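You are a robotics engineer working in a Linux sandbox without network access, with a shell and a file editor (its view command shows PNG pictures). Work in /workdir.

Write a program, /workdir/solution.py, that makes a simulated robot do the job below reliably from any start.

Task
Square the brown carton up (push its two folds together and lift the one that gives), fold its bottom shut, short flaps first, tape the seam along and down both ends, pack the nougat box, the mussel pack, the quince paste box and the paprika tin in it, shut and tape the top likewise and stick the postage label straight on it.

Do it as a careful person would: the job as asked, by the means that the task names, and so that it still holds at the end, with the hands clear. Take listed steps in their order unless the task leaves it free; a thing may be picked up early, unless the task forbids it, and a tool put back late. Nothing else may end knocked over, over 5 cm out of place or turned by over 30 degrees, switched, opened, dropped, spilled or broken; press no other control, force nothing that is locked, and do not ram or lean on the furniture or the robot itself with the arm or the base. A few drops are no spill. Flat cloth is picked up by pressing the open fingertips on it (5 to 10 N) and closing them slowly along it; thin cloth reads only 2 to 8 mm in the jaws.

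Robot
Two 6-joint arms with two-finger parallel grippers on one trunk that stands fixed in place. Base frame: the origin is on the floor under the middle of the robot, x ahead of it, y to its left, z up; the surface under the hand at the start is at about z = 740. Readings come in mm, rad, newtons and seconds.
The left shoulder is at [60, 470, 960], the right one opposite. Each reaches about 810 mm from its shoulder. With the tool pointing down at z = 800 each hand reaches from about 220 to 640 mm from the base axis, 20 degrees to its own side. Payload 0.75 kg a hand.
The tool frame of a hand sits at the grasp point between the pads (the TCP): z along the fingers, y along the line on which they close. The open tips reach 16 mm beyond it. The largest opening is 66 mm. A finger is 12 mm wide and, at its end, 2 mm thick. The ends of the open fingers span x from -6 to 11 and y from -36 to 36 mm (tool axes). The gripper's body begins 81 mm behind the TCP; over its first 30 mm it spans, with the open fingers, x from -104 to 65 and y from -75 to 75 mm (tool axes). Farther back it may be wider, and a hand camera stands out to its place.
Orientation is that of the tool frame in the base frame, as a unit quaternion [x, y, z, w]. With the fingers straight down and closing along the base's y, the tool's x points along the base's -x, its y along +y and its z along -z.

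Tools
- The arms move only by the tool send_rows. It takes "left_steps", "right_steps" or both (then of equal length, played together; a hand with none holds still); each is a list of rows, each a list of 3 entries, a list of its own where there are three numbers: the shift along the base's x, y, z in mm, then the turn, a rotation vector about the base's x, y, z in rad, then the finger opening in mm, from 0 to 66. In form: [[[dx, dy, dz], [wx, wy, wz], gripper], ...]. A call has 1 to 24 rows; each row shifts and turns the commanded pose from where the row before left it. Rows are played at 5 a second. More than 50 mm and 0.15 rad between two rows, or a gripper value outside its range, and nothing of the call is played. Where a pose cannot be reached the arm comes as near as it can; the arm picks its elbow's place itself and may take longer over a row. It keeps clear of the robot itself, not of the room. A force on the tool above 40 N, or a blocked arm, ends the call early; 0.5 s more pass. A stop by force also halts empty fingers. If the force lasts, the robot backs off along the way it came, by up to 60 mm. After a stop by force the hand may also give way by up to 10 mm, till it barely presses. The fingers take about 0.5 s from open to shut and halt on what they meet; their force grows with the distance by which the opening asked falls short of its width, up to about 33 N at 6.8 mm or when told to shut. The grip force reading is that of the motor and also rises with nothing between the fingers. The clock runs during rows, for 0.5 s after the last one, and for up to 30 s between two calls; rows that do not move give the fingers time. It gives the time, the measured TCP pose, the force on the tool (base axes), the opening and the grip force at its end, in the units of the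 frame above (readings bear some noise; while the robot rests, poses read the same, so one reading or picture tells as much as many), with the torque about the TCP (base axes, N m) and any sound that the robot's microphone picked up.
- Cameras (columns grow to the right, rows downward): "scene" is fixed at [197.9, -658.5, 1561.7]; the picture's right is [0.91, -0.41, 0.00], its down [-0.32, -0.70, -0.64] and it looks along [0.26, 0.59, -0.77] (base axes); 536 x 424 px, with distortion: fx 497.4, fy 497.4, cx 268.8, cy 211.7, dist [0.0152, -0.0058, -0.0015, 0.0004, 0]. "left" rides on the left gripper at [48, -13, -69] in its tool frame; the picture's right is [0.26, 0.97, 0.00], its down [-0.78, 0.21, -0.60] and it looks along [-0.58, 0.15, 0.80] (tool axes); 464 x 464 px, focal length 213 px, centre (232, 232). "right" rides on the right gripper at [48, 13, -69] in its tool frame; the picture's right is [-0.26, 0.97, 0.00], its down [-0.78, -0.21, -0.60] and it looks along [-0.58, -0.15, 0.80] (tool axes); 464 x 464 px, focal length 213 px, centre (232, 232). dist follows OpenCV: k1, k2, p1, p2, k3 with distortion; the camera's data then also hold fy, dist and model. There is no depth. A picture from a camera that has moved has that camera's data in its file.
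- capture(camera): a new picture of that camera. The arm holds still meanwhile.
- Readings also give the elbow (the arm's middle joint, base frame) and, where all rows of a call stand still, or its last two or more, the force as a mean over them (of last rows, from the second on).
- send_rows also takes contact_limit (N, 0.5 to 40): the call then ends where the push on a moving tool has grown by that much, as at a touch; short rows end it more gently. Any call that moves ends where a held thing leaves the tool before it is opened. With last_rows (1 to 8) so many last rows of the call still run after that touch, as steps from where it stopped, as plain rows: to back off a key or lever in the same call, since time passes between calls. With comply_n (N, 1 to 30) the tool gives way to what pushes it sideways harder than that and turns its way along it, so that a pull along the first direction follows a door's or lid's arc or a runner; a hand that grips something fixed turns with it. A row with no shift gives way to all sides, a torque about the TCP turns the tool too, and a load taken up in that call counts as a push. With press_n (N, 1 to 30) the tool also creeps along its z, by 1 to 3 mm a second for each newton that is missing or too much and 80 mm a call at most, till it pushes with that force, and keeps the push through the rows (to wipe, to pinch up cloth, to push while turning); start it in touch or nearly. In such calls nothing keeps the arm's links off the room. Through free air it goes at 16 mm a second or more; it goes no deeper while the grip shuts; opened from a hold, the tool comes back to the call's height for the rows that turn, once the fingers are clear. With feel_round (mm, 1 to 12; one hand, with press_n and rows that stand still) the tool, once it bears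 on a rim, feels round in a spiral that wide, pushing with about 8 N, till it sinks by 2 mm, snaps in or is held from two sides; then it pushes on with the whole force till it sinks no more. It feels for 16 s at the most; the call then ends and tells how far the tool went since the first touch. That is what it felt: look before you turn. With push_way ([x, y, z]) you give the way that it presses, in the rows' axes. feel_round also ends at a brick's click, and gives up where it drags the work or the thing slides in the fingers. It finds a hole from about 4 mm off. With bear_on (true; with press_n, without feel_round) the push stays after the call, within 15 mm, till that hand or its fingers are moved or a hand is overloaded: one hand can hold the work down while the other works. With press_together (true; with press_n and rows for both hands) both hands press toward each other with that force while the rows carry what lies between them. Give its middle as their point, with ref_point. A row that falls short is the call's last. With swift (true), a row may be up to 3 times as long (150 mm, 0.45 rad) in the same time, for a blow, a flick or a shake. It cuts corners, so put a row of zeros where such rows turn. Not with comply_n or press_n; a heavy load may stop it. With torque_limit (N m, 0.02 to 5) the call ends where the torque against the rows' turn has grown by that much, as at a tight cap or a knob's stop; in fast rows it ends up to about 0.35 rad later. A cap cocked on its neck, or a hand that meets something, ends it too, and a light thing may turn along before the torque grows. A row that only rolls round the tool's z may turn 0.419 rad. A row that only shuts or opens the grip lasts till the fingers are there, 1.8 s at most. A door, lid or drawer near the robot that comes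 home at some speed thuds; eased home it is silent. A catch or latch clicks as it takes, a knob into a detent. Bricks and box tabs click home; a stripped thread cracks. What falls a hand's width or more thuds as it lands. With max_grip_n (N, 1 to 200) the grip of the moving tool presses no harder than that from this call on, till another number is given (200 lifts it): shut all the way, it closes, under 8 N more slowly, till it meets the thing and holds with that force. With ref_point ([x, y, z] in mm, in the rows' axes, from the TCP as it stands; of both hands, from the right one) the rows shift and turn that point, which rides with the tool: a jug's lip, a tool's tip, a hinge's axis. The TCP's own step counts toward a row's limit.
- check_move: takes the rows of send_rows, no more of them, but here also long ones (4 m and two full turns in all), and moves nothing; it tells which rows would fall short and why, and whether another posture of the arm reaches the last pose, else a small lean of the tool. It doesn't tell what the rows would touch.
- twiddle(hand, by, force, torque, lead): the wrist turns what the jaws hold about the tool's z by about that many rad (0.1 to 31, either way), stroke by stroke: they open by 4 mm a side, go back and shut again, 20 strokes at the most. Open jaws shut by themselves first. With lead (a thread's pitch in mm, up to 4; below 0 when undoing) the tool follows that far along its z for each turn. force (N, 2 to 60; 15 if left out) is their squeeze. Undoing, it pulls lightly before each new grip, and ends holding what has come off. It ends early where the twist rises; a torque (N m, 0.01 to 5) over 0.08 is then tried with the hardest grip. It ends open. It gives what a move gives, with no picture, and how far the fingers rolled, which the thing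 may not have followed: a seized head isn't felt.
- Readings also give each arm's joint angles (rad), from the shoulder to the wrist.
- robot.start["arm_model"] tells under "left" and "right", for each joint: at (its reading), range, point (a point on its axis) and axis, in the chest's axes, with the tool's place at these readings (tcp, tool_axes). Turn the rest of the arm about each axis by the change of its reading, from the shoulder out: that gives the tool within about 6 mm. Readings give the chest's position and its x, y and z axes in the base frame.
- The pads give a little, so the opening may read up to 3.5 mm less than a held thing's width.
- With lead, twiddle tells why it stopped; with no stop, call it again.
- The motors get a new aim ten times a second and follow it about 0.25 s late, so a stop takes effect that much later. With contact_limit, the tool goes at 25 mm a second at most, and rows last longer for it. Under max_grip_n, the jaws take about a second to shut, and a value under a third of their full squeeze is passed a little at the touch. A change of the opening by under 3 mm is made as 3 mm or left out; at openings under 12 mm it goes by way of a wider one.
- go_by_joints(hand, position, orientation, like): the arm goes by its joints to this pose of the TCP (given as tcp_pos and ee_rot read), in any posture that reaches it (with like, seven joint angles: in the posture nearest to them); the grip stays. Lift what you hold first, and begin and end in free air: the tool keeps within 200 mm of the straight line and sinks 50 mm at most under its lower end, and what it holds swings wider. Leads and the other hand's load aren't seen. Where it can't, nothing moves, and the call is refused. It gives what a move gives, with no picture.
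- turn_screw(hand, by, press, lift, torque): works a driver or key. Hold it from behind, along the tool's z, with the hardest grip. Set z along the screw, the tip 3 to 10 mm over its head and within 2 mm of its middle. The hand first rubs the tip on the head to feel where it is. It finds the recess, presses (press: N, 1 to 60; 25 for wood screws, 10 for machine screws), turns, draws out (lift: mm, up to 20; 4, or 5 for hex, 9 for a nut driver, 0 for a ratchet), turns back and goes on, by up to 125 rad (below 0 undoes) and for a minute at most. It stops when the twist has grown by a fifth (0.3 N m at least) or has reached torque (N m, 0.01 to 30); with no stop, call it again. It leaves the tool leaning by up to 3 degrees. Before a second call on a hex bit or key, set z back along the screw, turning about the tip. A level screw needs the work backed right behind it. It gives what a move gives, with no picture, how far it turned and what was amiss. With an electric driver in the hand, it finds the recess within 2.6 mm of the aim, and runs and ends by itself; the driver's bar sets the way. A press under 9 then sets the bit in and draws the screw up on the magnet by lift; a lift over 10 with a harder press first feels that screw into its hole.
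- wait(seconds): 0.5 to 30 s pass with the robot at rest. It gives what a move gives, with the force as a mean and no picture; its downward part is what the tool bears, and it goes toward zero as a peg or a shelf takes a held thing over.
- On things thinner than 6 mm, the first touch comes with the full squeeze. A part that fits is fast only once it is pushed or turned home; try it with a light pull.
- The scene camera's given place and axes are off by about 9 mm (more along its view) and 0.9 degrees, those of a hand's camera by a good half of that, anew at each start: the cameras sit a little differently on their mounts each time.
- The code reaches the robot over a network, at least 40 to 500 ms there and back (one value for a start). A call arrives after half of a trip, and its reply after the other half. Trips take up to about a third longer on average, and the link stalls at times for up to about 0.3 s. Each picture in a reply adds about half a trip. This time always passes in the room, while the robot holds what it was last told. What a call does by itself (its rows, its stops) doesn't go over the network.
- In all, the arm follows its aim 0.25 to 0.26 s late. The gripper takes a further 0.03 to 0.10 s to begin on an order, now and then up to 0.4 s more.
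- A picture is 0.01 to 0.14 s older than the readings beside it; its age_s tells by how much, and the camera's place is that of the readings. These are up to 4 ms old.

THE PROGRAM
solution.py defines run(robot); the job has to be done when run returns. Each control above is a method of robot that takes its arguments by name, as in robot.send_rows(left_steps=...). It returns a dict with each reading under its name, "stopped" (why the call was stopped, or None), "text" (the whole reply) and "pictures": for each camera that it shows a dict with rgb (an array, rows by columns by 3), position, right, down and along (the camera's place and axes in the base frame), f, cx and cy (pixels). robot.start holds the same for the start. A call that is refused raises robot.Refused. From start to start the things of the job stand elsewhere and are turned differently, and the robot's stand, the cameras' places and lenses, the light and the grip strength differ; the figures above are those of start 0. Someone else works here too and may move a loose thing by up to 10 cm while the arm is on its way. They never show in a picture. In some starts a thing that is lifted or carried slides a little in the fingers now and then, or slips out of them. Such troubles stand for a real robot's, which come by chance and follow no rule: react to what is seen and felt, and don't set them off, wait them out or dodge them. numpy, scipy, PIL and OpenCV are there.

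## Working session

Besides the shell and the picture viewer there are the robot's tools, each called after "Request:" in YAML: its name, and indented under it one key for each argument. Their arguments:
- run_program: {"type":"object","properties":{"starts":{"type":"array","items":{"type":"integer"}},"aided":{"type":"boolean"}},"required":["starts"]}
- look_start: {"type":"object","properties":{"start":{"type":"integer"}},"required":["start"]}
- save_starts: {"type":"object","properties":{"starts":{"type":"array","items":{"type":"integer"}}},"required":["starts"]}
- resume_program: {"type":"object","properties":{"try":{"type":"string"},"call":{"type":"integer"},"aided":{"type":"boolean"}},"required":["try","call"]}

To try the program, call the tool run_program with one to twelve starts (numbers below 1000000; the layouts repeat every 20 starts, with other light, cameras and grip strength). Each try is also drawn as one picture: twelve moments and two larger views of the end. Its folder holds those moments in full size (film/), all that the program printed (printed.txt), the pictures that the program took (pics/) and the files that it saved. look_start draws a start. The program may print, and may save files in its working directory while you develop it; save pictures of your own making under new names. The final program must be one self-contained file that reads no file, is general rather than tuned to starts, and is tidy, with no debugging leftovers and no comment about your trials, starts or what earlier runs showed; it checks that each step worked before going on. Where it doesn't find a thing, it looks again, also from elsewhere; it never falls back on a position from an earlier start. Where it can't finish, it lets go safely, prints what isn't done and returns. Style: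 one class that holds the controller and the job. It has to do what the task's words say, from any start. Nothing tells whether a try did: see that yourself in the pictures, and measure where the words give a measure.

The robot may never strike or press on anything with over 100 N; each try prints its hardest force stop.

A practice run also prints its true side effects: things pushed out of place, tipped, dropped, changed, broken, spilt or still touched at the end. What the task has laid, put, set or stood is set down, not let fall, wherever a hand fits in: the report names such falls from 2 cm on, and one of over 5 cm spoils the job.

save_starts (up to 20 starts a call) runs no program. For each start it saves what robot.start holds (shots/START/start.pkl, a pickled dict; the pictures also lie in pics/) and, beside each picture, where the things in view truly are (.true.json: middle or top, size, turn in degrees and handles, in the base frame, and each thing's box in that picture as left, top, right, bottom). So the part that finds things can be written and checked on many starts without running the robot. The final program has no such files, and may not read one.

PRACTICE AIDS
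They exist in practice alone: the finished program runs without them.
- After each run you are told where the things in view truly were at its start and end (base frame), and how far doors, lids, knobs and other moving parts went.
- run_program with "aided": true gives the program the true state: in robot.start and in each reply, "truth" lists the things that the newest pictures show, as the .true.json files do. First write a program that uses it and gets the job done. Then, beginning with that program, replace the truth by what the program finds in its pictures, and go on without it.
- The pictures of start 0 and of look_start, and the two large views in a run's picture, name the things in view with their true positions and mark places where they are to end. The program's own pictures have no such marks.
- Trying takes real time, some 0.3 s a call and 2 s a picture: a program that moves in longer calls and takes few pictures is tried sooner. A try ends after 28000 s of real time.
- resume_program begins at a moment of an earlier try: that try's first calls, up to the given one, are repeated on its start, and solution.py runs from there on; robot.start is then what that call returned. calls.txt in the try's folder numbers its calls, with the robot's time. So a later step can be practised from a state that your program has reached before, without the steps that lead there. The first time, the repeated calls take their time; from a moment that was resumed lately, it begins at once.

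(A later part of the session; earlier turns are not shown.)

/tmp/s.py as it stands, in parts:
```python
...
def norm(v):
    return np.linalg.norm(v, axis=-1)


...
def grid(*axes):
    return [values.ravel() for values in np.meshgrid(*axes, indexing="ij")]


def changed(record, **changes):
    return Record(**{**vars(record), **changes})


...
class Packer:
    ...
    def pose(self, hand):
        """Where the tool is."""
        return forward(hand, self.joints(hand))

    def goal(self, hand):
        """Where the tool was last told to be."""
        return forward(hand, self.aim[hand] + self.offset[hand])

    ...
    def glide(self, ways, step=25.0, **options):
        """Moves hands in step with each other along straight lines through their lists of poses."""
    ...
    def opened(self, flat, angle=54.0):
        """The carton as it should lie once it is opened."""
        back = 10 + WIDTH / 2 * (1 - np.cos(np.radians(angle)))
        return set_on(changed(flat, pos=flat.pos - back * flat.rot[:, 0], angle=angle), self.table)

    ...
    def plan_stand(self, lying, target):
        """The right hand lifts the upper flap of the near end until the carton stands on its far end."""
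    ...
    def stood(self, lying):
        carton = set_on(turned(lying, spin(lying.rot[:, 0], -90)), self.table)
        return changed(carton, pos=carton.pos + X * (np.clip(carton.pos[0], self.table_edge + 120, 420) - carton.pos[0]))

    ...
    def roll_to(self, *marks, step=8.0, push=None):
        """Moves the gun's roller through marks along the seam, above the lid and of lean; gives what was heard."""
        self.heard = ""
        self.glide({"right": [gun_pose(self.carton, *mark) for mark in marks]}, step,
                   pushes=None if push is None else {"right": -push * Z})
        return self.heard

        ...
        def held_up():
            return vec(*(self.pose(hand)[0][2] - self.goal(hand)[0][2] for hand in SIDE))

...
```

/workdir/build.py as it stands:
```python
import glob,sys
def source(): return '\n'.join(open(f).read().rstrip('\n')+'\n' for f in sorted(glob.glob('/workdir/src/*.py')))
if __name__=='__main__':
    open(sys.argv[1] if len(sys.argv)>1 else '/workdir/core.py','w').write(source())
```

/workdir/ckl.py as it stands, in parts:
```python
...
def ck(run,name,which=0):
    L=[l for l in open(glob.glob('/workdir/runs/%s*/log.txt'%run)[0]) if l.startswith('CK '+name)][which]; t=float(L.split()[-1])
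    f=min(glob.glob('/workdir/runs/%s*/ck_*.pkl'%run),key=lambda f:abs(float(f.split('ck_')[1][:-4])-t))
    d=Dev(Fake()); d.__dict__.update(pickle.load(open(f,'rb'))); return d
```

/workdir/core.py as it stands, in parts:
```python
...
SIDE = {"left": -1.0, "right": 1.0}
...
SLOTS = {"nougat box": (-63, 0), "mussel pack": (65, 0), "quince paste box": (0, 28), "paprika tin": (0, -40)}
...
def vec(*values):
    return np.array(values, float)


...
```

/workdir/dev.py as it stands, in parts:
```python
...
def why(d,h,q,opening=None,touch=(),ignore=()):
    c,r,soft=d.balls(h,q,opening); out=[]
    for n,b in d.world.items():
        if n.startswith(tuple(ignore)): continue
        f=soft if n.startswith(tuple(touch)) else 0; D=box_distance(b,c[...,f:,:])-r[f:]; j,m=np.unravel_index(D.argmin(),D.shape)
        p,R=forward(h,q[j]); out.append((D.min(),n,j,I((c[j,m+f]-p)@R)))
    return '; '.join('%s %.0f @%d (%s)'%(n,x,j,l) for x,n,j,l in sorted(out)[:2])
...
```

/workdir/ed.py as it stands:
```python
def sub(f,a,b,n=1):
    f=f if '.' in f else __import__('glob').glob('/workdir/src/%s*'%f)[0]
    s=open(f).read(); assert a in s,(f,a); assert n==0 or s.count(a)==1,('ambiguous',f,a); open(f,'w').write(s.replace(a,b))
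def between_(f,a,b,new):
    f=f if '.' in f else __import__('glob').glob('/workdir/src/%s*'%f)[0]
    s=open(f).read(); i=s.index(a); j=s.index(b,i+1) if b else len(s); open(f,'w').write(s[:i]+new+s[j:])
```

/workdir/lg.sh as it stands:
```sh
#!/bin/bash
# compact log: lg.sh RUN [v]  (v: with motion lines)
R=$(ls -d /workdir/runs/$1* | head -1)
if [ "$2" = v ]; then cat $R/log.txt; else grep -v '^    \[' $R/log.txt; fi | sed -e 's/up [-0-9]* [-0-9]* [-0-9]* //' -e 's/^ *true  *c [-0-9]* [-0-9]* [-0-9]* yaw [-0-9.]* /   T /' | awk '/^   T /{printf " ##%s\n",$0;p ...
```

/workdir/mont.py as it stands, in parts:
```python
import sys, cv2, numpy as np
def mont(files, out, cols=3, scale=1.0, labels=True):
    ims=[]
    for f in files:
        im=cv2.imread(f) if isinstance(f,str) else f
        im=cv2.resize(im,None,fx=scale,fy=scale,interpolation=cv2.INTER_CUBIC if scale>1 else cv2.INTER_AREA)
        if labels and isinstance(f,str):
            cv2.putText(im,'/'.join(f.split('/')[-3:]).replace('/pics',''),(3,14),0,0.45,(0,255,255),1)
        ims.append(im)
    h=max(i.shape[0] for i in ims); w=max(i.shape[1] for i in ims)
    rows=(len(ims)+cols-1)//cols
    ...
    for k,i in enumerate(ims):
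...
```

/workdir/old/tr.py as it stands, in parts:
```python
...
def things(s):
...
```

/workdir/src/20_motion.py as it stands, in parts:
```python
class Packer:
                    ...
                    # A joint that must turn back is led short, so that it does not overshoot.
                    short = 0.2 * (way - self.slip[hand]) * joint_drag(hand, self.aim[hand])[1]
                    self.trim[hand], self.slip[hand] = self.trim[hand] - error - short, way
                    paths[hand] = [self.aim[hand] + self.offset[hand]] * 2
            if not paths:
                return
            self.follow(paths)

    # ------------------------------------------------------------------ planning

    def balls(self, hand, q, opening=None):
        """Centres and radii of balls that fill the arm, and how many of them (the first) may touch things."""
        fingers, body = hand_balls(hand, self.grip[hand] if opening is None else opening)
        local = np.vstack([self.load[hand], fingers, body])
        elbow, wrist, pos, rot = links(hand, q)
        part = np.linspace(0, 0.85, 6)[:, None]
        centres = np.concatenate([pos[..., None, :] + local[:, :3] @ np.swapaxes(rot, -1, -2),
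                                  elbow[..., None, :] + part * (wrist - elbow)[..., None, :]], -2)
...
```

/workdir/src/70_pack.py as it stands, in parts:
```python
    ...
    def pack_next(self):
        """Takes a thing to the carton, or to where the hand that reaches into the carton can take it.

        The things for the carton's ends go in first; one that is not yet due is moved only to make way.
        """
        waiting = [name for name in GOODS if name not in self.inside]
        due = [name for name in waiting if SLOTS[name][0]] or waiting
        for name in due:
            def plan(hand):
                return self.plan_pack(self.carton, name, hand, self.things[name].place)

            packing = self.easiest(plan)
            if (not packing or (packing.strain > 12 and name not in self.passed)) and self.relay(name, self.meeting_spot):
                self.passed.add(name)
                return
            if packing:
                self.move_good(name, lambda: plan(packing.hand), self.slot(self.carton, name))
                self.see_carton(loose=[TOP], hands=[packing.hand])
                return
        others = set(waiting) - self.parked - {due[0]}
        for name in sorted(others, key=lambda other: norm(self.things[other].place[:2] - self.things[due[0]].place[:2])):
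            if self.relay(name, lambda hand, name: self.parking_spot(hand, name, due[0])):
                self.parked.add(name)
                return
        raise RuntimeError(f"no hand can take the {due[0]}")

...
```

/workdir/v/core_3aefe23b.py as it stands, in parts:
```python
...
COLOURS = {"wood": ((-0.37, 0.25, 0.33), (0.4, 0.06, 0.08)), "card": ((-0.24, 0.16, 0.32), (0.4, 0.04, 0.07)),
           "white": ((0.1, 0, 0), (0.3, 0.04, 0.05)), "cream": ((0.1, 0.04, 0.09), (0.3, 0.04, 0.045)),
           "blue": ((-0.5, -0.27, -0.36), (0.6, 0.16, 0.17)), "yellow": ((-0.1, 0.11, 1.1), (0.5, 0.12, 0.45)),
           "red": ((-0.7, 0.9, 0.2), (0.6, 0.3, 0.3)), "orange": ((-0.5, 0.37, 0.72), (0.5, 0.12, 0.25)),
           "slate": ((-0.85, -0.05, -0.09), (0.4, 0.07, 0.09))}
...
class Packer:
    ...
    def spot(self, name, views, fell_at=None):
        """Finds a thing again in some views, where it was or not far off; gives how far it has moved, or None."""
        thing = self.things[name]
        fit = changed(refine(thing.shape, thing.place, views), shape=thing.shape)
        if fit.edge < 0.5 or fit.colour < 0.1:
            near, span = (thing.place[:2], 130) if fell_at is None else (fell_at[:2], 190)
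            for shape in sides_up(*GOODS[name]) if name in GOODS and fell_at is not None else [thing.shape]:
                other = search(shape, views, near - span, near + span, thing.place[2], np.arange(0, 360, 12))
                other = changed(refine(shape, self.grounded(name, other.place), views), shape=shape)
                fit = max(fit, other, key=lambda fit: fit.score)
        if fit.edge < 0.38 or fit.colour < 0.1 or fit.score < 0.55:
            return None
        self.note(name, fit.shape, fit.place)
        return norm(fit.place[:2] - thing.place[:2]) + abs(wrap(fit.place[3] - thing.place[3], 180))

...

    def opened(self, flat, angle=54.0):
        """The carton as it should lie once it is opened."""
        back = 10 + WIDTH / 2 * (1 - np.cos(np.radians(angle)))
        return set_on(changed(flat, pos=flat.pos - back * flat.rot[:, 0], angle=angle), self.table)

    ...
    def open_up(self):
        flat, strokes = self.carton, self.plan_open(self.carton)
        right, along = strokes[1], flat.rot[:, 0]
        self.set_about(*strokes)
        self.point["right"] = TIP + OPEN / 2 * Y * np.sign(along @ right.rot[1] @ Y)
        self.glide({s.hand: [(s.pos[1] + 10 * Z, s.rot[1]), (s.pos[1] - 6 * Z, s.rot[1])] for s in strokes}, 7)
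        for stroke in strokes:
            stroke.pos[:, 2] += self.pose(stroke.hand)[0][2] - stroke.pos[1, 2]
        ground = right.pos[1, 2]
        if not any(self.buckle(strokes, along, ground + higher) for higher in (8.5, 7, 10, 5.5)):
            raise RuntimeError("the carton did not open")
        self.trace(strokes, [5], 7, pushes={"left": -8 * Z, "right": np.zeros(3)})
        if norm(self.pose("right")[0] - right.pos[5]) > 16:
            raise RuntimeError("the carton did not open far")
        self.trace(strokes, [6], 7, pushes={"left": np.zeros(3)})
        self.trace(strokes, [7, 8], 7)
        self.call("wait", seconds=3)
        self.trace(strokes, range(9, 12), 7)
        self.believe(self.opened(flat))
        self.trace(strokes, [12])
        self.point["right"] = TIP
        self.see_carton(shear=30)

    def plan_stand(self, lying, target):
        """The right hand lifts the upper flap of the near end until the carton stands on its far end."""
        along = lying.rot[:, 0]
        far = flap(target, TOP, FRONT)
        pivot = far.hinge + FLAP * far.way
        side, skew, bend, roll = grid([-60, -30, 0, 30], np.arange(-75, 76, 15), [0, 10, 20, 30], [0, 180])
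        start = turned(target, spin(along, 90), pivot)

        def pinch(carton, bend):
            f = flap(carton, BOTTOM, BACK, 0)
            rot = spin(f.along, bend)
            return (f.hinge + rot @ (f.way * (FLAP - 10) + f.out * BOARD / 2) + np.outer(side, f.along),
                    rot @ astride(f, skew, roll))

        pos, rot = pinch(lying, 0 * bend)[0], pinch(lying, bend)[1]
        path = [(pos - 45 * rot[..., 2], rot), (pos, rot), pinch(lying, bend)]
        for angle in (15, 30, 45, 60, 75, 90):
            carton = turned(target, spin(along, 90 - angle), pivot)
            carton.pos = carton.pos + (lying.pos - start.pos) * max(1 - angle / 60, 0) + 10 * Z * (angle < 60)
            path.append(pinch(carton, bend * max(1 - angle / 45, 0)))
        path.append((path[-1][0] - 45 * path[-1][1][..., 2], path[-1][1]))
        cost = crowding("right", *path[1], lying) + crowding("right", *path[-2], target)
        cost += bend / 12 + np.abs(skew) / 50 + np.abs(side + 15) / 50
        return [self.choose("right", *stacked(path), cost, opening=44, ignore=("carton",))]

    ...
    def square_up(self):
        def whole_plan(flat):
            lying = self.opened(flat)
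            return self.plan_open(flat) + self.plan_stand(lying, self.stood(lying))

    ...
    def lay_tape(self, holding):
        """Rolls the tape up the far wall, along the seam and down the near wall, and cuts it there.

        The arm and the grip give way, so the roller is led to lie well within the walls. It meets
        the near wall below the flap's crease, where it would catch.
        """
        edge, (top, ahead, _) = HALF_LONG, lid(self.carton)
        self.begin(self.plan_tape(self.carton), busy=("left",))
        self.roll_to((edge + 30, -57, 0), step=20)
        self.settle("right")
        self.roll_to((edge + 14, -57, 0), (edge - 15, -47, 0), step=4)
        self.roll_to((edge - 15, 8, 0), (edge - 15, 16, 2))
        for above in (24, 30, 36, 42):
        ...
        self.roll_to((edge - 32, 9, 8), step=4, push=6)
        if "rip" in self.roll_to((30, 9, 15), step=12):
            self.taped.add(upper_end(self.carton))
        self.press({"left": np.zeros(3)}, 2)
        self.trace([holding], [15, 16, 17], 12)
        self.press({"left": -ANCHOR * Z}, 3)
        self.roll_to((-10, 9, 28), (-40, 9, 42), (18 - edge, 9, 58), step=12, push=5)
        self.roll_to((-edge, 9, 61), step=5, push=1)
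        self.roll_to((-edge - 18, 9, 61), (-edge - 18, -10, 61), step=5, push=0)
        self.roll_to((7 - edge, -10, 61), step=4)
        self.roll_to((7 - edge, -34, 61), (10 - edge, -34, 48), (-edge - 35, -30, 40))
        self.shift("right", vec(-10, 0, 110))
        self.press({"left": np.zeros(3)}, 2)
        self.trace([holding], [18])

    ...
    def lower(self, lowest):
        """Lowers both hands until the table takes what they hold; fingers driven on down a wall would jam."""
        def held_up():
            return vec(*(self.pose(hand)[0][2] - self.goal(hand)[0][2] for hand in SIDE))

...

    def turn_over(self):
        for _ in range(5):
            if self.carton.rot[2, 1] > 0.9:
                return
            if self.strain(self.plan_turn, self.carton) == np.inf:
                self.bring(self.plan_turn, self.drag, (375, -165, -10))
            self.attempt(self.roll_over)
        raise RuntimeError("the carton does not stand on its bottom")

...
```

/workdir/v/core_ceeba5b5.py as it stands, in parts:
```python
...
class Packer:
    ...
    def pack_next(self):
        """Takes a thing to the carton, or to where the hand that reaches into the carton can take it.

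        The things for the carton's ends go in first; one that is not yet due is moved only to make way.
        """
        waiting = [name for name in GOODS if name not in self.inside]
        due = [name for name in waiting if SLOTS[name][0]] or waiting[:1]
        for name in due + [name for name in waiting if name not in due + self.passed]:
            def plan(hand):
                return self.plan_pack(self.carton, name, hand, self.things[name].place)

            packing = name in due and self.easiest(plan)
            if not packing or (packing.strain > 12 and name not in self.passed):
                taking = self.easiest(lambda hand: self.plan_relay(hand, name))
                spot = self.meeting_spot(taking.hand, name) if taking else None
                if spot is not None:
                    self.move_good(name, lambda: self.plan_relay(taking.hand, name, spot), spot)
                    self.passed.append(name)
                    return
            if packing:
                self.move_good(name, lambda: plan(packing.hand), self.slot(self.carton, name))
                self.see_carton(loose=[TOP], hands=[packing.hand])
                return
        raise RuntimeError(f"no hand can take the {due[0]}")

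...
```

View /workdir/v/a.png

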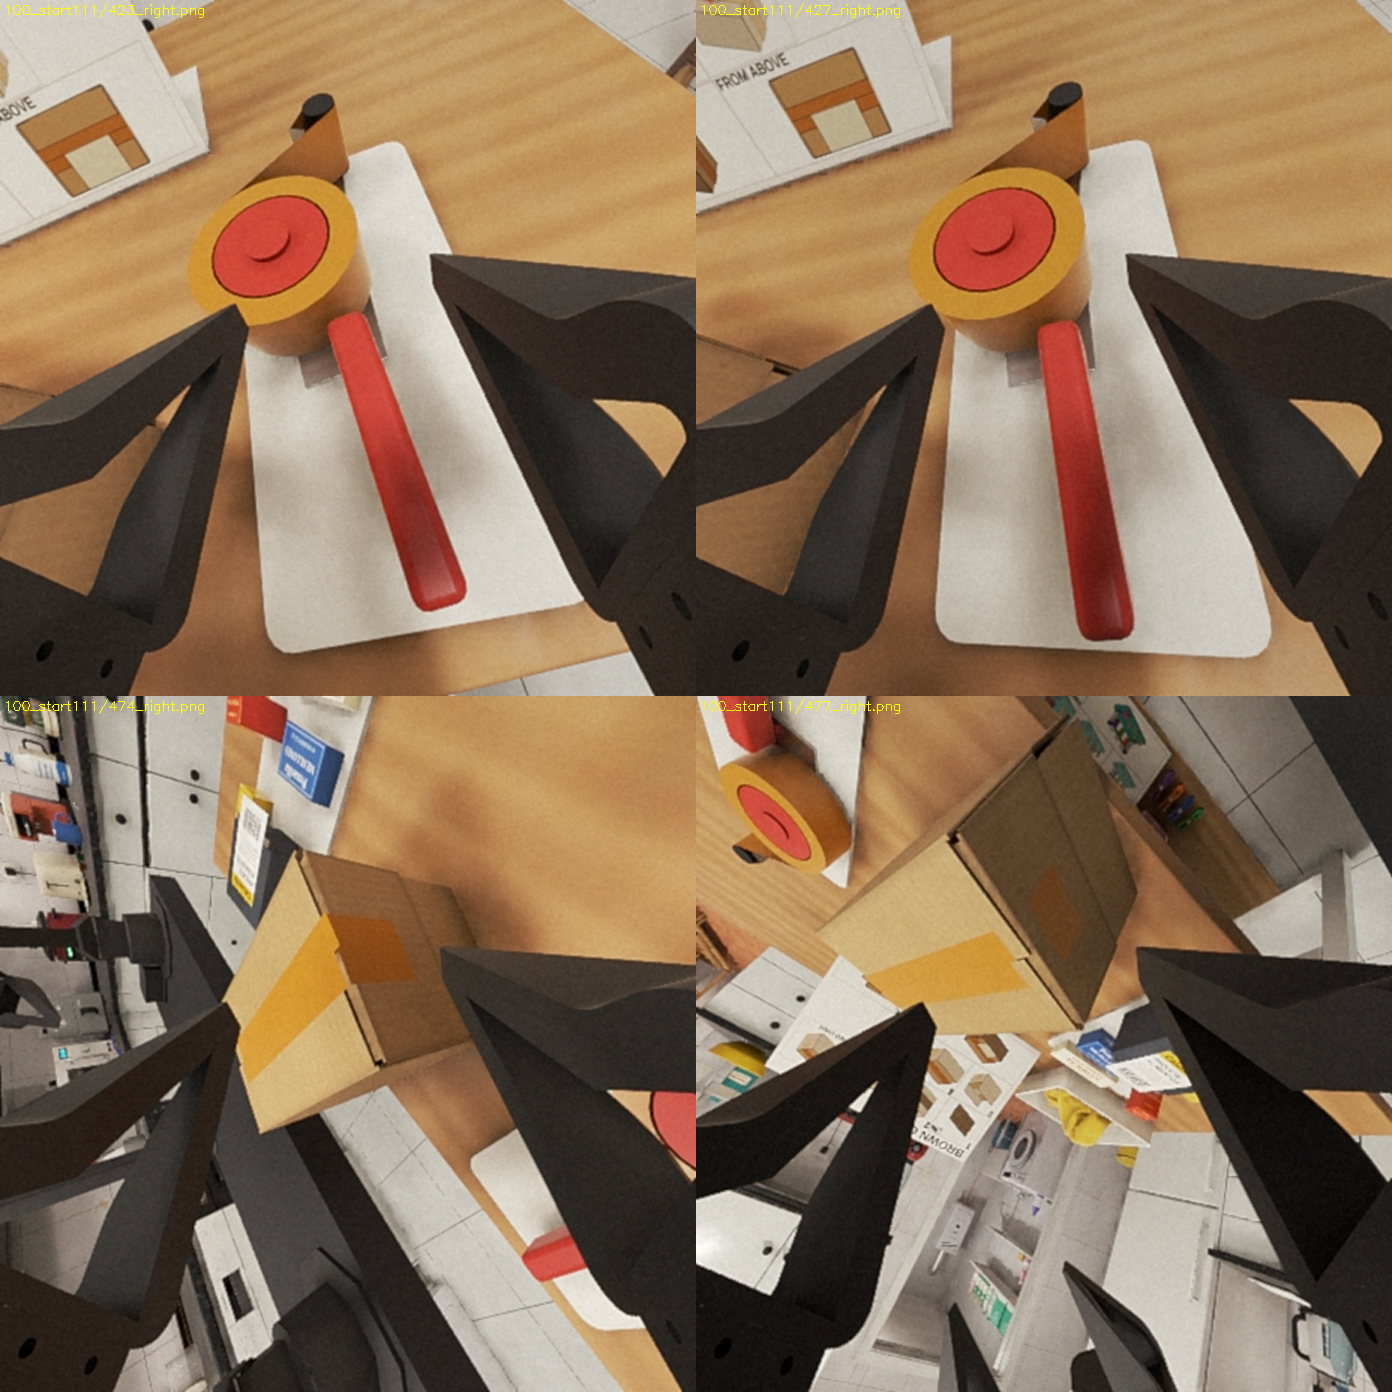

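```bash
cd /workdir && for r in 100_start102 100_start103 100_start107 100_start109; do echo $r; W=150 ./lg.sh $r v | grep -A12 'lay_tape:2020' | grep -v ' l [0-9]' | head -9; W=170 ./lg.sh $r v | grep -B28 'lay_tape:2020' | grep ' fit ' | tail -1; done; echo; cat runs/099_start100/log.txt | tail -14; cat runs/098_start100/log.txt | tail -22
```

```text
100_start102
    [216] lay_tape:2020 r 426 -164 1123 e -2 -2 3 F 9 3 9 gap 21.8 rip
    [217] lay_tape:2021 r 364 -135 1122 e 0 -3 3 F 7 4 10 gap 21.8 rip, rip
    [221] lay_tape:2026 r 137 -31 1050 e -0 -1 -4 F 4 -10 0 gap 22.0 rip, rip, rip
    [222] lay_tape:2027 r 114 -21 1042 e -1 -1 -4 F 5 -10 -2 gap 22.0 rip
    [223] lay_tape:2028 r 96 -14 1021 e -1 -2 -6 F -2 -0 0 gap 21.8 
    [224] lay_tape:2029 r 111 -21 1021 e -9 1 -6 F -10 14 -5 gap 22.0 rip
    [225] lay_tape:2030 r 130 -27 1044 e -1 0 -10 F -0 3 -12 gap 22.0 rip
  [226] ! heard snap
    [226] lay_tape:2031 r 118 -24 1148 e -3 4 -15 F 0 -2 -10 gap 22.0 snap
   [198] fit 0.38 c 349 -136 864 yaw -24.3 th 90 fl 87 90 87 90 | 0 0 0 0 (rsrs, 1 s) ##   T th 87 fl 90 90 87 91 | 1 -0 1 0  err -3 1 0 -0.9
100_start103
    [235] lay_tape:2020 r 482 -216 1121 e -3 -0 5 F 12 3 12 gap 21.8 rip
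    [236] lay_tape:2021 r 422 -186 1120 e -1 -4 4 F 9 4 12 gap 21.8 rip, rip
    [240] lay_tape:2026 r 202 -68 1041 e -1 -2 -9 F 2 -9 -1 gap 23.1 rip, rip, rip
    [241] lay_tape:2027 r 182 -55 1036 e -0 -1 -6 F 3 -11 -2 gap 22.8 
    [242] lay_tape:2028 r 163 -47 1014 e -2 -2 -9 F -1 2 2 gap 22.0 rip
    [243] lay_tape:2029 r 181 -56 1016 e -7 1 -7 F -8 14 -5 gap 22.4 rip
    [244] lay_tape:2030 r 197 -64 1038 e -2 -1 -12 F 1 1 -12 gap 22.8 rip
  [245] ! heard snap
    [245] lay_tape:2031 r 186 -63 1149 e -2 0 -11 F 1 1 -11 gap 22.6 snap
   [212] fit 0.35 c 409 -185 861 yaw -28.1 th 90 fl 87 90 87 90 | 0 0 0 0 (rs, 1 s) ##   T th 87 fl 90 90 87 90 | 2 -0 1 -0  err -2 3 0 -1.0
100_start107
    [235] lay_tape:2020 r 454 -193 1119 e -3 -1 4 F 10 3 11 gap 22.0 rip
    [236] lay_tape:2021 r 389 -171 1118 e -1 -2 4 F 9 4 12 gap 22.0 rip
    [240] lay_tape:2026 r 154 -91 1041 e 0 -2 -7 F 4 -10 -1 gap 22.7 rip, rip, rip
    [241] lay_tape:2027 r 131 -82 1034 e -0 -1 -6 F 5 -8 -3 gap 22.4 
    [242] lay_tape:2028 r 112 -77 1014 e -2 -2 -7 F -0 1 1 gap 22.0 
    [243] lay_tape:2029 r 132 -83 1015 e -6 0 -6 F -10 13 -4 gap 22.4 rip
    [244] lay_tape:2030 r 148 -89 1039 e -1 -2 -10 F -1 1 -11 gap 22.4 rip
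  [245] ! heard snap
    [245] lay_tape:2031 r 137 -88 1148 e -2 -1 -11 F 2 1 -12 gap 22.4 snap
   [216] fit 0.41 c 376 -174 859 yaw -18.8 th 90 fl 87 90 87 90 | 0 0 0 0 (rsrs, 1 s) ##   T th 87 fl 90 90 87 90 | 1 -0 0 -1  err -1 1 0 -0.8
100_start109
    [228] lay_tape:2020 r 442 -186 1121 e -3 -1 4 F 9 2 10 gap 21.8 rip
    [229] lay_tape:2021 r 377 -164 1120 e -1 -2 4 F 10 5 11 gap 21.8 rip
    [233] lay_tape:2026 r 141 -82 1048 e -1 -1 -3 F 3 -8 2 gap 22.1 rip, rip, rip
    [234] lay_tape:2027 r 119 -73 1039 e -0 -1 -4 F 4 -9 -2 gap 22.1 rip
    [235] lay_tape:2028 r 100 -67 1019 e -2 -1 -5 F -3 0 2 gap 21.8 
    [236] lay_tape:2029 r 117 -73 1019 e -8 2 -5 F -11 14 -4 gap 22.1 rip
    [237] lay_tape:2030 r 134 -79 1042 e -3 -0 -9 F -0 2 -12 gap 22.4 rip
  [238] ! heard snap
    [238] lay_tape:2031 r 125 -78 1151 e -2 -0 -10 F 2 2 -11 gap 22.4 snap
   [211] fit 0.38 c 364 -166 862 yaw -19.0 th 90 fl 87 90 87 90 | 0 0 0 0 (rsrs, 1 s) ##   T th 87 fl 90 90 87 90 | 2 -0 -0 -1  err -3 2 0 -0.6

   -109 9 61        enc -109 -5 2 F 7 -7 -0 gap 22.4 | true -96 4 10 lean 65 side 2.3 
   -127 -9 61       enc -130 -6 -19 F -1 0 2 gap 21.6 | true -124 2 -20 lean 61 side 1.9 
   -113 -9 61       enc -124 -1 -20 F -16 6 -7 gap 21.9 | true -123 3 -27 lean 58 side 1.6 rip
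   -103 -9 61       enc -118 1 -20 F -16 5 -6 gap 22.4 | true -122 3 -32 lean 55 side 1.4 
   -103 -20 61      enc -117 3 -30 F -10 -2 4 gap 22.4 | true -123 5 -45 lean 54 side 1.8 rip
  [693] ! heard snap, rip
   -103 -33 61      enc -116 3 -43 F -9 -1 4 gap 22.4 | true -122 6 -57 lean 55 side 2.0 snap, rip
   -103 -46 61      enc -116 2 -56 F -8 -0 4 gap 22.4 | true -122 5 -70 lean 54 side 1.8 rip
   -99 -46 54       enc -113 1 -57 F -13 6 -8 gap 22.7 | true -124 3 -72 lean 46 side 1.4 
   -99 -46 48       enc -111 -1 -57 F -12 8 -9 gap 22.7 | true -122 2 -71 lean 41 side 1.3 
   -144 -40 40      enc -145 -7 -49 F 0 1 -12 gap 22.7 | true -159 -2 -62 lean 35 side 0.5 
      true c 384 -188 787 yaw 162.9 up 0 100 0 th 89 fl 90 90 90 90 | 90 92 90 92
  [705] ! heard snap
   tape cover [1. 1. 1. 1.]
   [645] fit 0.55 c 383 -190 788 yaw 162.2 up -0 100 0 th 88 fl 90 90 90 90 | -51 87 -48 87 (lrs, 0 s)
         true    c 383 -190 787 yaw 162.1 up 0 100 0 th 88 fl 90 90 90 90 | -51 88 -48 84  err 0 0 1 0.1
   [654] fit 0.34 c 384 -187 788 yaw 163.4 up -0 100 0 th 90 fl 90 90 90 90 | 87 90 87 90 (rs, 1 s)
         true    c 384 -187 787 yaw 163.0 up -0 100 0 th 89 fl 90 90 90 90 | 91 93 88 95  err 0 0 0 0.4
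   [657] spot gun moved 5.5 e 0.64 c 0.55 437 -583 775 1 err 0 1 -0 -0.3 tilt 0
      true c 384 -187 787 yaw 163.0 up 0 100 -0 th 89 fl 90 90 90 90 | 91 93 88 95
  [671] ! heard snap, rip, rip
   -91 9 58         enc -90 -4 6 F 7 -7 3 gap 22.1 | true -85 7 11 lean 61 side 3.8 rip, rip, rip
   -109 9 61        enc -108 -4 6 F 7 -8 1 gap 22.1 | true -104 8 12 lean 63 side 4.0 rip
      true c 384 -187 787 yaw 163.0 up 0 100 -0 th 89 fl 90 90 90 90 | 91 93 90 94
   -127 1 61        enc -129 -6 -8 F -1 1 1 gap 21.9 | true -128 3 -8 lean 60 side 3.2 
   -113 1 61        enc -120 -3 -8 F -13 7 -8 gap 21.9 | true -121 2 -9 lean 60 side 2.4 rip
   -99 1 61         enc -116 7 -5 F -19 7 -3 gap 22.1 | true -121 1 -10 lean 57 side 1.0 
   -99 -12 61       enc -117 15 -8 F -14 -2 13 gap 21.9 | true -120 4 -10 lean 60 side 0.5 
   -99 -24 61       enc -117 20 -13 F -17 2 16 gap 21.9 | true -118 2 -11 lean 62 side -1.0 
   -99 -36 61       enc -114 21 -20 F -19 1 16 gap 22.4 | true -111 3 -11 lean 66 side -0.9 
   -99 -46 61       enc -114 21 -30 F -18 1 17 gap 23.2 | true -107 4 -13 lean 69 side -0.7 
   -99 -46 54       enc -116 24 -27 F -22 5 9 gap 23.2 | true -105 3 -10 lean 62 side -1.0 
   -99 -46 48       enc -118 26 -25 F -23 5 13 gap 23.2 | true -106 2 -9 lean 55 side -1.7 
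   -144 -40 40      enc -146 -8 -50 F -1 2 -12 gap 21.9 | true -152 -16 -50 lean 38 side -3.2 
  [708] ! heard snap
   tape cover [1.  1.  1.  0.5]
```

```bash
cd /workdir && for r in runs/09[2-7]_start* runs/100_start*; do echo -n "$r: "; W=200 ./lg.sh $(basename $r) | grep -B1 -m1 'CK stand_up' | head -1 | cut -c1-130; echo; done | grep fit; W=200 ./lg.sh 100_start111 v | sed -n '/CK open_up/,/CK stand_up/p' | head -60
```

```text
runs/092_start1:    [99] fit 0.42 c 447 -230 801 yaw -60.1 th 50 fl 0 0 0 0 | 0 0 0 0 (lrs, 1 s) ##   T th 49 fl 0 0 0 0 | -0 0 -0 0  err -0 0 0 -0
runs/092_start2:    [77] fit 0.43 c 460 -143 798 yaw -75.9 th 46 fl 0 0 0 0 | 0 0 0 0 (lrs, 1 s) ##   T th 46 fl 0 -0 0 0 | 0 -0 0 0  err -0 -1 0 -
runs/092_start3:    [194] fit 0.45 c 457 -189 793 yaw -79.8 th 44 fl 0 0 0 0 | 0 0 0 0 (lrs, 1 s) ##   T th 44 fl 0 -0 0 0 | 0 -0 1 0  err -1 -0 -0
runs/096_start100:    [117] fit 0.45 c 446 -279 796 yaw -70.0 th 50 fl 0 0 0 0 | 0 0 0 0 (lrs, 1 s) ##   T th 49 fl 0 -0 0 1 | 0 -0 0 0  err 0 -1 0 -
runs/096_start101:    [101] fit 0.45 c 445 -206 798 yaw -65.9 th 46 fl 0 0 0 0 | 0 0 0 0 (lrs, 1 s) ##   T th 45 fl 0 -0 0 0 | 0 -0 -1 0  err 0 -0 -0
runs/096_start104:    [101] fit 0.45 c 423 -135 795 yaw -95.9 th 48 fl 0 0 0 0 | 0 0 0 0 (lrs, 1 s) ##   T th 48 fl -0 -0 0 0 | 0 -0 0 0  err -2 -1 0
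runs/096_start108:    [100] fit 0.44 c 416 -162 799 yaw -73.9 th 50 fl 0 0 0 0 | 0 0 0 0 (lrs, 1 s) ##   T th 51 fl 0 -0 0 0 | 0 -0 0 0  err -0 1 -1 
runs/100_start102:    [79] fit 0.43 c 461 -145 799 yaw -75.4 th 46 fl 0 0 0 0 | 0 0 0 0 (lrs, 1 s) ##   T th 46 fl 0 -0 0 0 | 0 -0 0 0  err 0 -1 -0 0
runs/100_start103:    [101] fit 0.45 c 451 -195 795 yaw -73.7 th 46 fl 0 0 0 0 | 0 0 0 0 (lrs, 1 s) ##   T th 46 fl 0 -0 0 0 | 0 -0 1 0  err -0 -0 -0
runs/100_start105:    [102] fit 0.43 c 341 -253 795 yaw -88.8 th 46 fl 0 0 0 0 | 0 0 0 0 (lrs, 1 s) ##   T th 47 fl 0 -0 0 0 | 0 -0 0 1  err -1 -0 -1
runs/100_start107:    [98] fit 0.44 c 410 -214 794 yaw -68.6 th 46 fl 0 0 0 0 | 0 0 0 0 (lrs, 1 s) ##   T th 46 fl 0 -0 0 0 | 0 -0 0 1  err -0 -1 0 -
runs/100_start109:    [100] fit 0.43 c 417 -158 798 yaw -70.9 th 48 fl 0 0 0 0 | 0 0 0 0 (lrs, 1 s) ##   T th 48 fl 0 -0 0 0 | 0 -0 0 0  err 0 -1 0 -
runs/100_start111:    [178] fit 0.45 c 400 -175 798 yaw -81.8 th 52 fl 0 0 0 0 | 0 0 0 0 (lrs, 1 s) ##   T th 50 fl -0 0 -0 1 | 0 -0 0 2  err -1 -1 1
CK open_up  call 95 t 210
   tight left plan_open feeder 4 @8 (4 1 15); label 32 @1 (14 64 -91)
   [103] fit 0.40 c 408 -205 742 yaw -87.1 th 0 fl 0 0 0 0 | 0 0 0 0 (lrs, 0 s) ##   T th 2 fl -0 0 0 0 | 0 -0 0 0  err -0 -1 -3 0.0
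  [104] STOPPED stopped in row 8 (right hand): the force on the tool passed its limit at 40 N (the readings are from after the stop); the commanded pose is 
  FAILED open_up  : stopped in row 8 (right hand): the force on the tool passed its limit at 40 N (the readings are from after the stop); the commanded pose is now the measured one @ follow:941 < glid
    [105] withdraw:1527 r 416 -369 842 e -2 0 -2 F -1 0 -7 
    [106] withdraw:1527 l 312 24 800 e -1 0 -2 F 5 -9 -7 gap 0.0 
    [107] withdraw:1527 l 302 31 869 e -2 1 -3 F 1 1 -8 gap 0.0 
   flat e 0.57 c 0.62 c 408 -205 742 yaw -87.3 th 0 fl 0 0 0 0 | 0 0 0 0 | true c 408 -205 744 yaw -87.2 up 0 -0 100 th 2 fl -0 0 0 0 | 0 -0 0 0
  place 417 -203 -82 strain 12.0 now 408 -205 -87 strain 17.7 (15 s)
CK drag 417 -203 call 113 t 251
   [120] fit 0.41 c 411 -206 742 yaw -86.6 th 0 fl 0 0 0 0 | 0 0 0 0 (lrs, 0 s) ##   T th 2 fl -0 0 0 0 | 0 -0 0 0  err 3 -1 -3 0.7
    [121] drag:1645 l 293 -42 768 e 0 1 -2 F 2 -4 3 gap 0.0 | r 522 -366 768 e -0 -1 -2 F 3 2 4 gap 0.0 
    [125] drag:1647 l 290 -43 764 e -2 0 2 F -6 13 15 gap 0.0 | r 524 -363 768 e 2 2 6 F -7 -2 22 gap 0.0 
    [126] drag:1648 l 282 -56 765 e -3 -2 3 F -7 15 13 gap 0.0 | r 546 -353 767 e -1 -2 6 F -16 -6 18 gap 0.0 
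    [127] drag:1650 l 282 -57 765 e -4 -3 3 F -8 16 9 gap 0.0 | r 547 -353 767 e 0 -2 6 F -17 -6 14 gap 0.0 
    [128] drag:1651 l 282 -54 819 e -3 0 -3 F -1 2 -6 gap 0.0 | r 545 -350 820 e -2 1 -2 F -2 -1 -6 gap 0.0 
   flat e 0.59 c 0.59 c 416 -206 742 yaw -81.4 th 0 fl 0 0 0 0 | 0 0 0 0 | true c 416 -206 744 yaw -81.3 up 0 0 100 th 2 fl -0 0 0 1 | 0 -0 0 0
CK open_up  call 134 t 280
   [140] fit 0.41 c 414 -206 742 yaw -80.9 th 0 fl 0 0 0 0 | 0 0 0 0 (lrs, 1 s) ##   T th 2 fl -0 0 0 1 | 0 -0 0 0  err -1 -0 -3 0.4
  [141] STOPPED stopped in row 8 (right hand): the force on the tool passed its limit at 40 N (the readings are from after the stop); the commanded pose is 
  FAILED open_up  : stopped in row 8 (right hand): the force on the tool passed its limit at 40 N (the readings are from after the stop); the commanded pose is now the measured one @ follow:941 < glid
    [142] withdraw:1527 r 440 -370 842 e -1 -2 3 F -1 0 -7 
    [143] withdraw:1527 l 325 -5 819 e -1 1 -4 F 6 -11 -7 gap 0.0 
   flat e 0.57 c 0.62 c 415 -206 742 yaw -81.4 th 0 fl 0 0 0 0 | 0 0 0 0 | true c 416 -206 744 yaw -81.3 up 0 0 100 th 2 fl -0 0 0 1 | 0 -0 0 0
  place 420 -203 -82 strain 11.8 now 415 -206 -81 strain 12.6 (14 s)
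CK open_up  call 149 t 317
   [157] fit 0.40 c 414 -206 742 yaw -81.1 th 0 fl 0 0 0 0 | 0 0 0 0 (lrs, 0 s) ##   T th 2 fl -0 0 0 1 | 0 -0 0 0  err -1 -0 -3 0.3
    [158] open_up:1762 l 347 -18 756 e 4 -2 8 F -11 20 19 gap 0.0 | r 442 -367 766 e 2 0 9 F -7 -4 24 
    [159] buckle:1739 l 345 -15 757 e 2 1 0 F 5 -14 -2 gap 0.0 | r 441 -367 776 e 1 0 2 F 9 2 -6 
    [160] buckle:1740 l 345 -15 757 e 2 1 0 F 5 -11 -3 gap 0.0 | r 437 -344 778 e 1 -1 3 F 4 -1 -4 
    [161] buckle:1745 l 345 -15 757 e 2 1 0 F 5 -11 -2 gap 0.0 | r 437 -343 774 e 1 0 1 F -4 -2 2 
    [162] buckle:1745 l 345 -15 757 e 2 2 0 F 6 -13 -2 gap 0.0 | r 436 -342 776 e -0 0 2 F 6 1 -6 
    [163] buckle:1745 l 344 -14 756 e 2 2 0 F 5 -13 -4 gap 0.0 | r 436 -343 776 e -0 0 2 F -3 -1 2 
    [164] buckle:1746 l 343 -15 757 e 0 1 1 F -1 2 -1 gap 0.0 | r 436 -342 776 e 0 1 2 F 4 -4 3 
    [165] buckle:1749 l 342 -16 757 e -1 -0 0 F -1 7 0 gap 0.0 | r 436 -341 803 e 1 -2 2 F -1 -11 -8 
    [166] buckle:1749 l 341 -18 757 e -2 -2 1 F -5 18 1 gap 0.0 | r 438 -338 808 e 3 1 7 F 4 -17 -3 
    [167] buckle:1749 l 343 -16 757 e 0 0 1 F 1 0 -2 gap 0.0 | r 434 -321 858 e 2 -0 4 F 2 -3 -4 
    [168] open_up:1768 l 343 -14 756 e 1 2 0 F 1 -2 -1 gap 0.0 | r 430 -290 893 e 2 -5 3 F -1 -3 -6 
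    [169] open_up:1771 l 345 -16 771 e 1 3 -8 F 4 -11 -9 gap 0.0 | r 425 -258 912 e 2 -4 4 F -1 -4 -6 
    [170] open_up:1772 l 342 0 809 e 2 1 -2 F 3 -12 -7 gap 0.0 | r 414 -185 919 e 2 -4 5 F -10 -9 4 
    [172] open_up:1774 l 348 -47 801 e -0 3 -4 F -4 12 3 gap 0.0 | r 429 -303 891 e -0 -3 1 F 1 1 3 
    [173] open_up:1776 l 345 -18 873 e 1 2 -3 F 5 -12 -6 gap 0.0 | r 436 -346 967 e -0 -2 2 F -1 1 -7 
   [178] fit 0.45 c 400 -175 798 yaw -81.8 th 52 fl 0 0 0 0 | 0 0 0 0 (lrs, 1 s) ##   T th 50 fl -0 0 -0 1 | 0 -0 0 2  err -1 -1 1 -0.0
CK stand_up  call 179 t 371grep: /workdir/runs/094_start2/log.txt: No such file or directory
```

```bash
cd /workdir && cat ckl.py && cat > /tmp/e1.py <<'EOF'
import sys; sys.path.insert(0,'/workdir')
from ed import *
sub('00','''"cream": ((0.1, 0.04, 0.09), (0.3, 0.04, 0.045)),''','''"cream": ((0, 0.055, 0.11), (0.4, 0.055, 0.065)),''')
sub('00','''"blue": ((-0.5, -0.27, -0.36), (0.6, 0.16, 0.17))''','''"blue": ((-0.65, -0.43, -0.4), (0.6, 0.25, 0.22))''')
sub('00','''"red": ((-0.7, 0.9, 0.2), (0.6, 0.3, 0.3))''','''"red": ((-0.8, 0.98, 0.28), (0.6, 0.33, 0.35))''')
sub('30','''        if fit.edge < 0.5 or fit.colour < 0.1:
            near''','''        if doubtful(fit, 0.5):
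            near''')
sub('30','''        if fit.edge < 0.38 or fit.colour < 0.1 or fit.score < 0.55:
            return None''','''        if doubtful(fit, 0.38) or fit.score < 0.55:
            return None''')
sub('30','''        thing = self.things[name]
        fit = changed(refine''','''        def doubtful(fit, edge):
            return fit.edge < edge or (fit.colour < 0.1 and (fit.edge < 0.58 or norm(fit.place[:2] - thing.place[:2]) > 12))

        thing = self.things[name]
        fit = changed(refine''')
sub('70','if SLOTS[name][0]] or waiting\n','if SLOTS[name][0]] or waiting[:1]\n')
sub('50','def opened(self, flat, angle=54.0):','def opened(self, flat, angle=48.0):')
sub('50','lying = self.opened(flat)\n','lying = self.opened(flat, 42.0)\n')
sub('50','np.arange(-75, 76, 15), [0, 10, 20, 30], [0, 180])','np.arange(-75, 76, 15), np.arange(0, 51, 10), [0, 180])')
sub('50','''        self.glide({s.hand: [(s.pos[1] + 10 * Z, s.rot[1]), (s.pos[1] - 6 * Z, s.rot[1])] for s in strokes}, 7)
''','''        self.glide({s.hand: [(s.pos[1] + 8 * Z, s.rot[1])] for s in strokes}, 7)
        self.touch_down()
''')
sub('20','''    # ------------------------------------------------------------------ planning
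''','''    def held_up(self):
        """How far each hand stays above where it was told to be."""
        return vec(*(self.pose(hand)[0][2] - self.goal(hand)[0][2] for hand in SIDE))

    def sink(self, hands, by, **options):
        self.glide({hand: [(self.goal(hand)[0] - by * Z, self.goal(hand)[1])] for hand in hands}, 4, **options)

    def touch_down(self):
        """Lowers each hand little by little until it rests on the table."""
        free = self.held_up()
        for _ in range(7):
            free = np.minimum(free, self.held_up())
            aloft = list(itertools.compress(SIDE, self.held_up() - free < 3.5))
            if aloft:
                self.sink(aloft, 2.5)

    # ------------------------------------------------------------------ planning
''')
between_('60','''        def held_up():''','''    def turn_over''','''        self.sink(SIDE, 8, pushes={hand: 0.7 * self.push[hand] for hand in SIDE})
        free = self.held_up()
        while self.goal("left")[0][2] > lowest and ((self.held_up() - free) < (3, 3)).any() and (self.held_up() - free).max() < 7:
            free = np.minimum(free, self.held_up())
            self.sink(SIDE, 4)

''')
sub('60','((self.held_up() - free) < (3, 3)).any()','(self.held_up() - free).min() < 3')
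sub('60','''        self.roll_to((-edge - 18, 9, 61), (-edge - 18, -10, 61), step=5, push=0)
        self.roll_to((7 - edge, -10, 61), step=4)
''','''        self.roll_to((-edge - 18, 9, 61), (-edge - 18, 0, 61), step=5, push=0)
        self.roll_to((3 - edge, 0, 61), step=4)
        self.roll_to((-edge - 15, 0, 61), (-edge - 15, -10, 61), (7 - edge, -10, 61), step=4)
''')
sub('60','''        The arm and the grip give way, so the roller is led to lie well within the walls. It meets
        the near wall below the flap's crease, where it would catch.''','''        The arm and the grip give way, so the roller is led to lie well within the walls. It would
        catch on the near flap's crease, so it only dabs the tape on there and sets in again below.''')
EOF
python3 /tmp/e1.py && python3 build.py && cat > /tmp/t1.py <<'EOF'
exec(open('/workdir/ckl.py').read())
d=ck('100_start105','stand_up'); d.talk=2
import time; t=time.time()
s,=d.plan_stand(d.carton,d.stood(d.carton)); print(s.strain,s.index,time.time()-t, why(d,'right',s.q,44,(),('carton',)))
side, skew, bend, roll = grid([-60, -30, 0, 30], np.arange(-75, 76, 15), np.arange(0, 51, 10), [0, 180]); print(side[s.index],skew[s.index],bend[s.index])
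EOF
export OMP_NUM_THREADS=1 OPENBLAS_NUM_THREADS=1; python3 /tmp/t1.py; cat t12.py | head -30; cat t6.py | head -30
```

```text
exec(open('/workdir/dev.py').read())
_log=sys.stdout
class Fake:
    class Refused(Exception): pass
    def __init__(s): s.start=pickle.load(open('/workdir/shots/0/start.pkl','rb'))
def ck(run,name,which=0):
    L=[l for l in open(glob.glob('/workdir/runs/%s*/log.txt'%run)[0]) if l.startswith('CK '+name)][which]; t=float(L.split()[-1])
    f=min(glob.glob('/workdir/runs/%s*/ck_*.pkl'%run),key=lambda f:abs(float(f.split('ck_')[1][:-4])-t))
    d=Dev(Fake()); d.__dict__.update(pickle.load(open(f,'rb'))); return d
6.679631459865063 335 0.06988239288330078 stand 14 @1 (-13 31 -27); table 81 @1 (-4 23 15)
0 0 50
exec(open('/workdir/ckl.py').read())
import mont
ims=[]
for f in sys.argv[1:]:
    r,n=f.split(':'); d=pickle.load(open(glob.glob('runs/%s*/spot_%04d.pkl'%(r,int(n)))[0],'rb')); views=[fat(v,d['white']) for v in d['views']]
    t=d['thing']; fit=refine(t.shape,t.place,views)
    for v in views[:1]:
        P=placed(t.shape.spots[:,:3],fit.place); px=project(v,P); T=sample(v.tone,px); k=sample(v.clear,px)
        print(f,v.camera,'e %.2f c %.2f'%(fit.edge,fit.colour),'known %.1f'%k.sum(),'tone',np.median(T[k>.5],0) if (k>.5).any() else None,'want',t.shape.spots[0,3:6],d['white'][v.camera])
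        im=v.rgb[...,::-1].copy(); im[v.clear<.5]//=2
        for p in px: cv2.circle(im,tuple(int(x) for x in p),2,(0,255,0),-1)
        ims.append(im)
mont.mont(ims,'v/a.png',3,1.2)
exec(open('/workdir/vt.py').read())
for s in map(int,sys.argv[1:]):
    V,T,E,pts=ready(s); out=[]; t0=time.time()
    def rep(n,sh,f,c,yaw,per):
        g=refine(sh,f.place,V,True,1); e=g.place-vec(*c,yaw); e[3]=wrap(e[3],per); out.append('%s %4.1f %4.1f %4.1f %4.1f (%.2f %.2f)'%(n[:3],*e,g.edge,g.colour))
    for n,(size,col) in GOODS.items():
        sh=solid(size,col); t=T[n]; rep(n,sh,search(sh,V,(180,-200),(700,480),748,np.arange(0,180,15)),vec(*t['centre'])-size[2]/2*Z,t['yaw']+90*(n[0]=='q'),180)
    sh=label_shape(); t=T['postage label']; rep('lab',sh,search(sh,V,(180,-200),(700,480),823,np.arange(0,360,12)),t['centre'],t['yaw']+90,180)
    sh=gun_shape(); t=T['red tape gun']; rep('gun',sh,search(sh,V,(250,-800),(650,-300),777,np.arange(0,360,10)),t['centre'],t['yaw'],360)
    sh=flat_shape(); t=T['brown carton']; rep('fla',sh,search(sh,V,(250,-500),(650,100),740,np.arange(0,360,6)),vec(*t['centre'][:2],740)+72.5*spin(Z,t['yaw'])@X,t['yaw'],360)
    print(s,' | '.join(out),'%.0fs'%(time.time()-t0),flush=True)
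```

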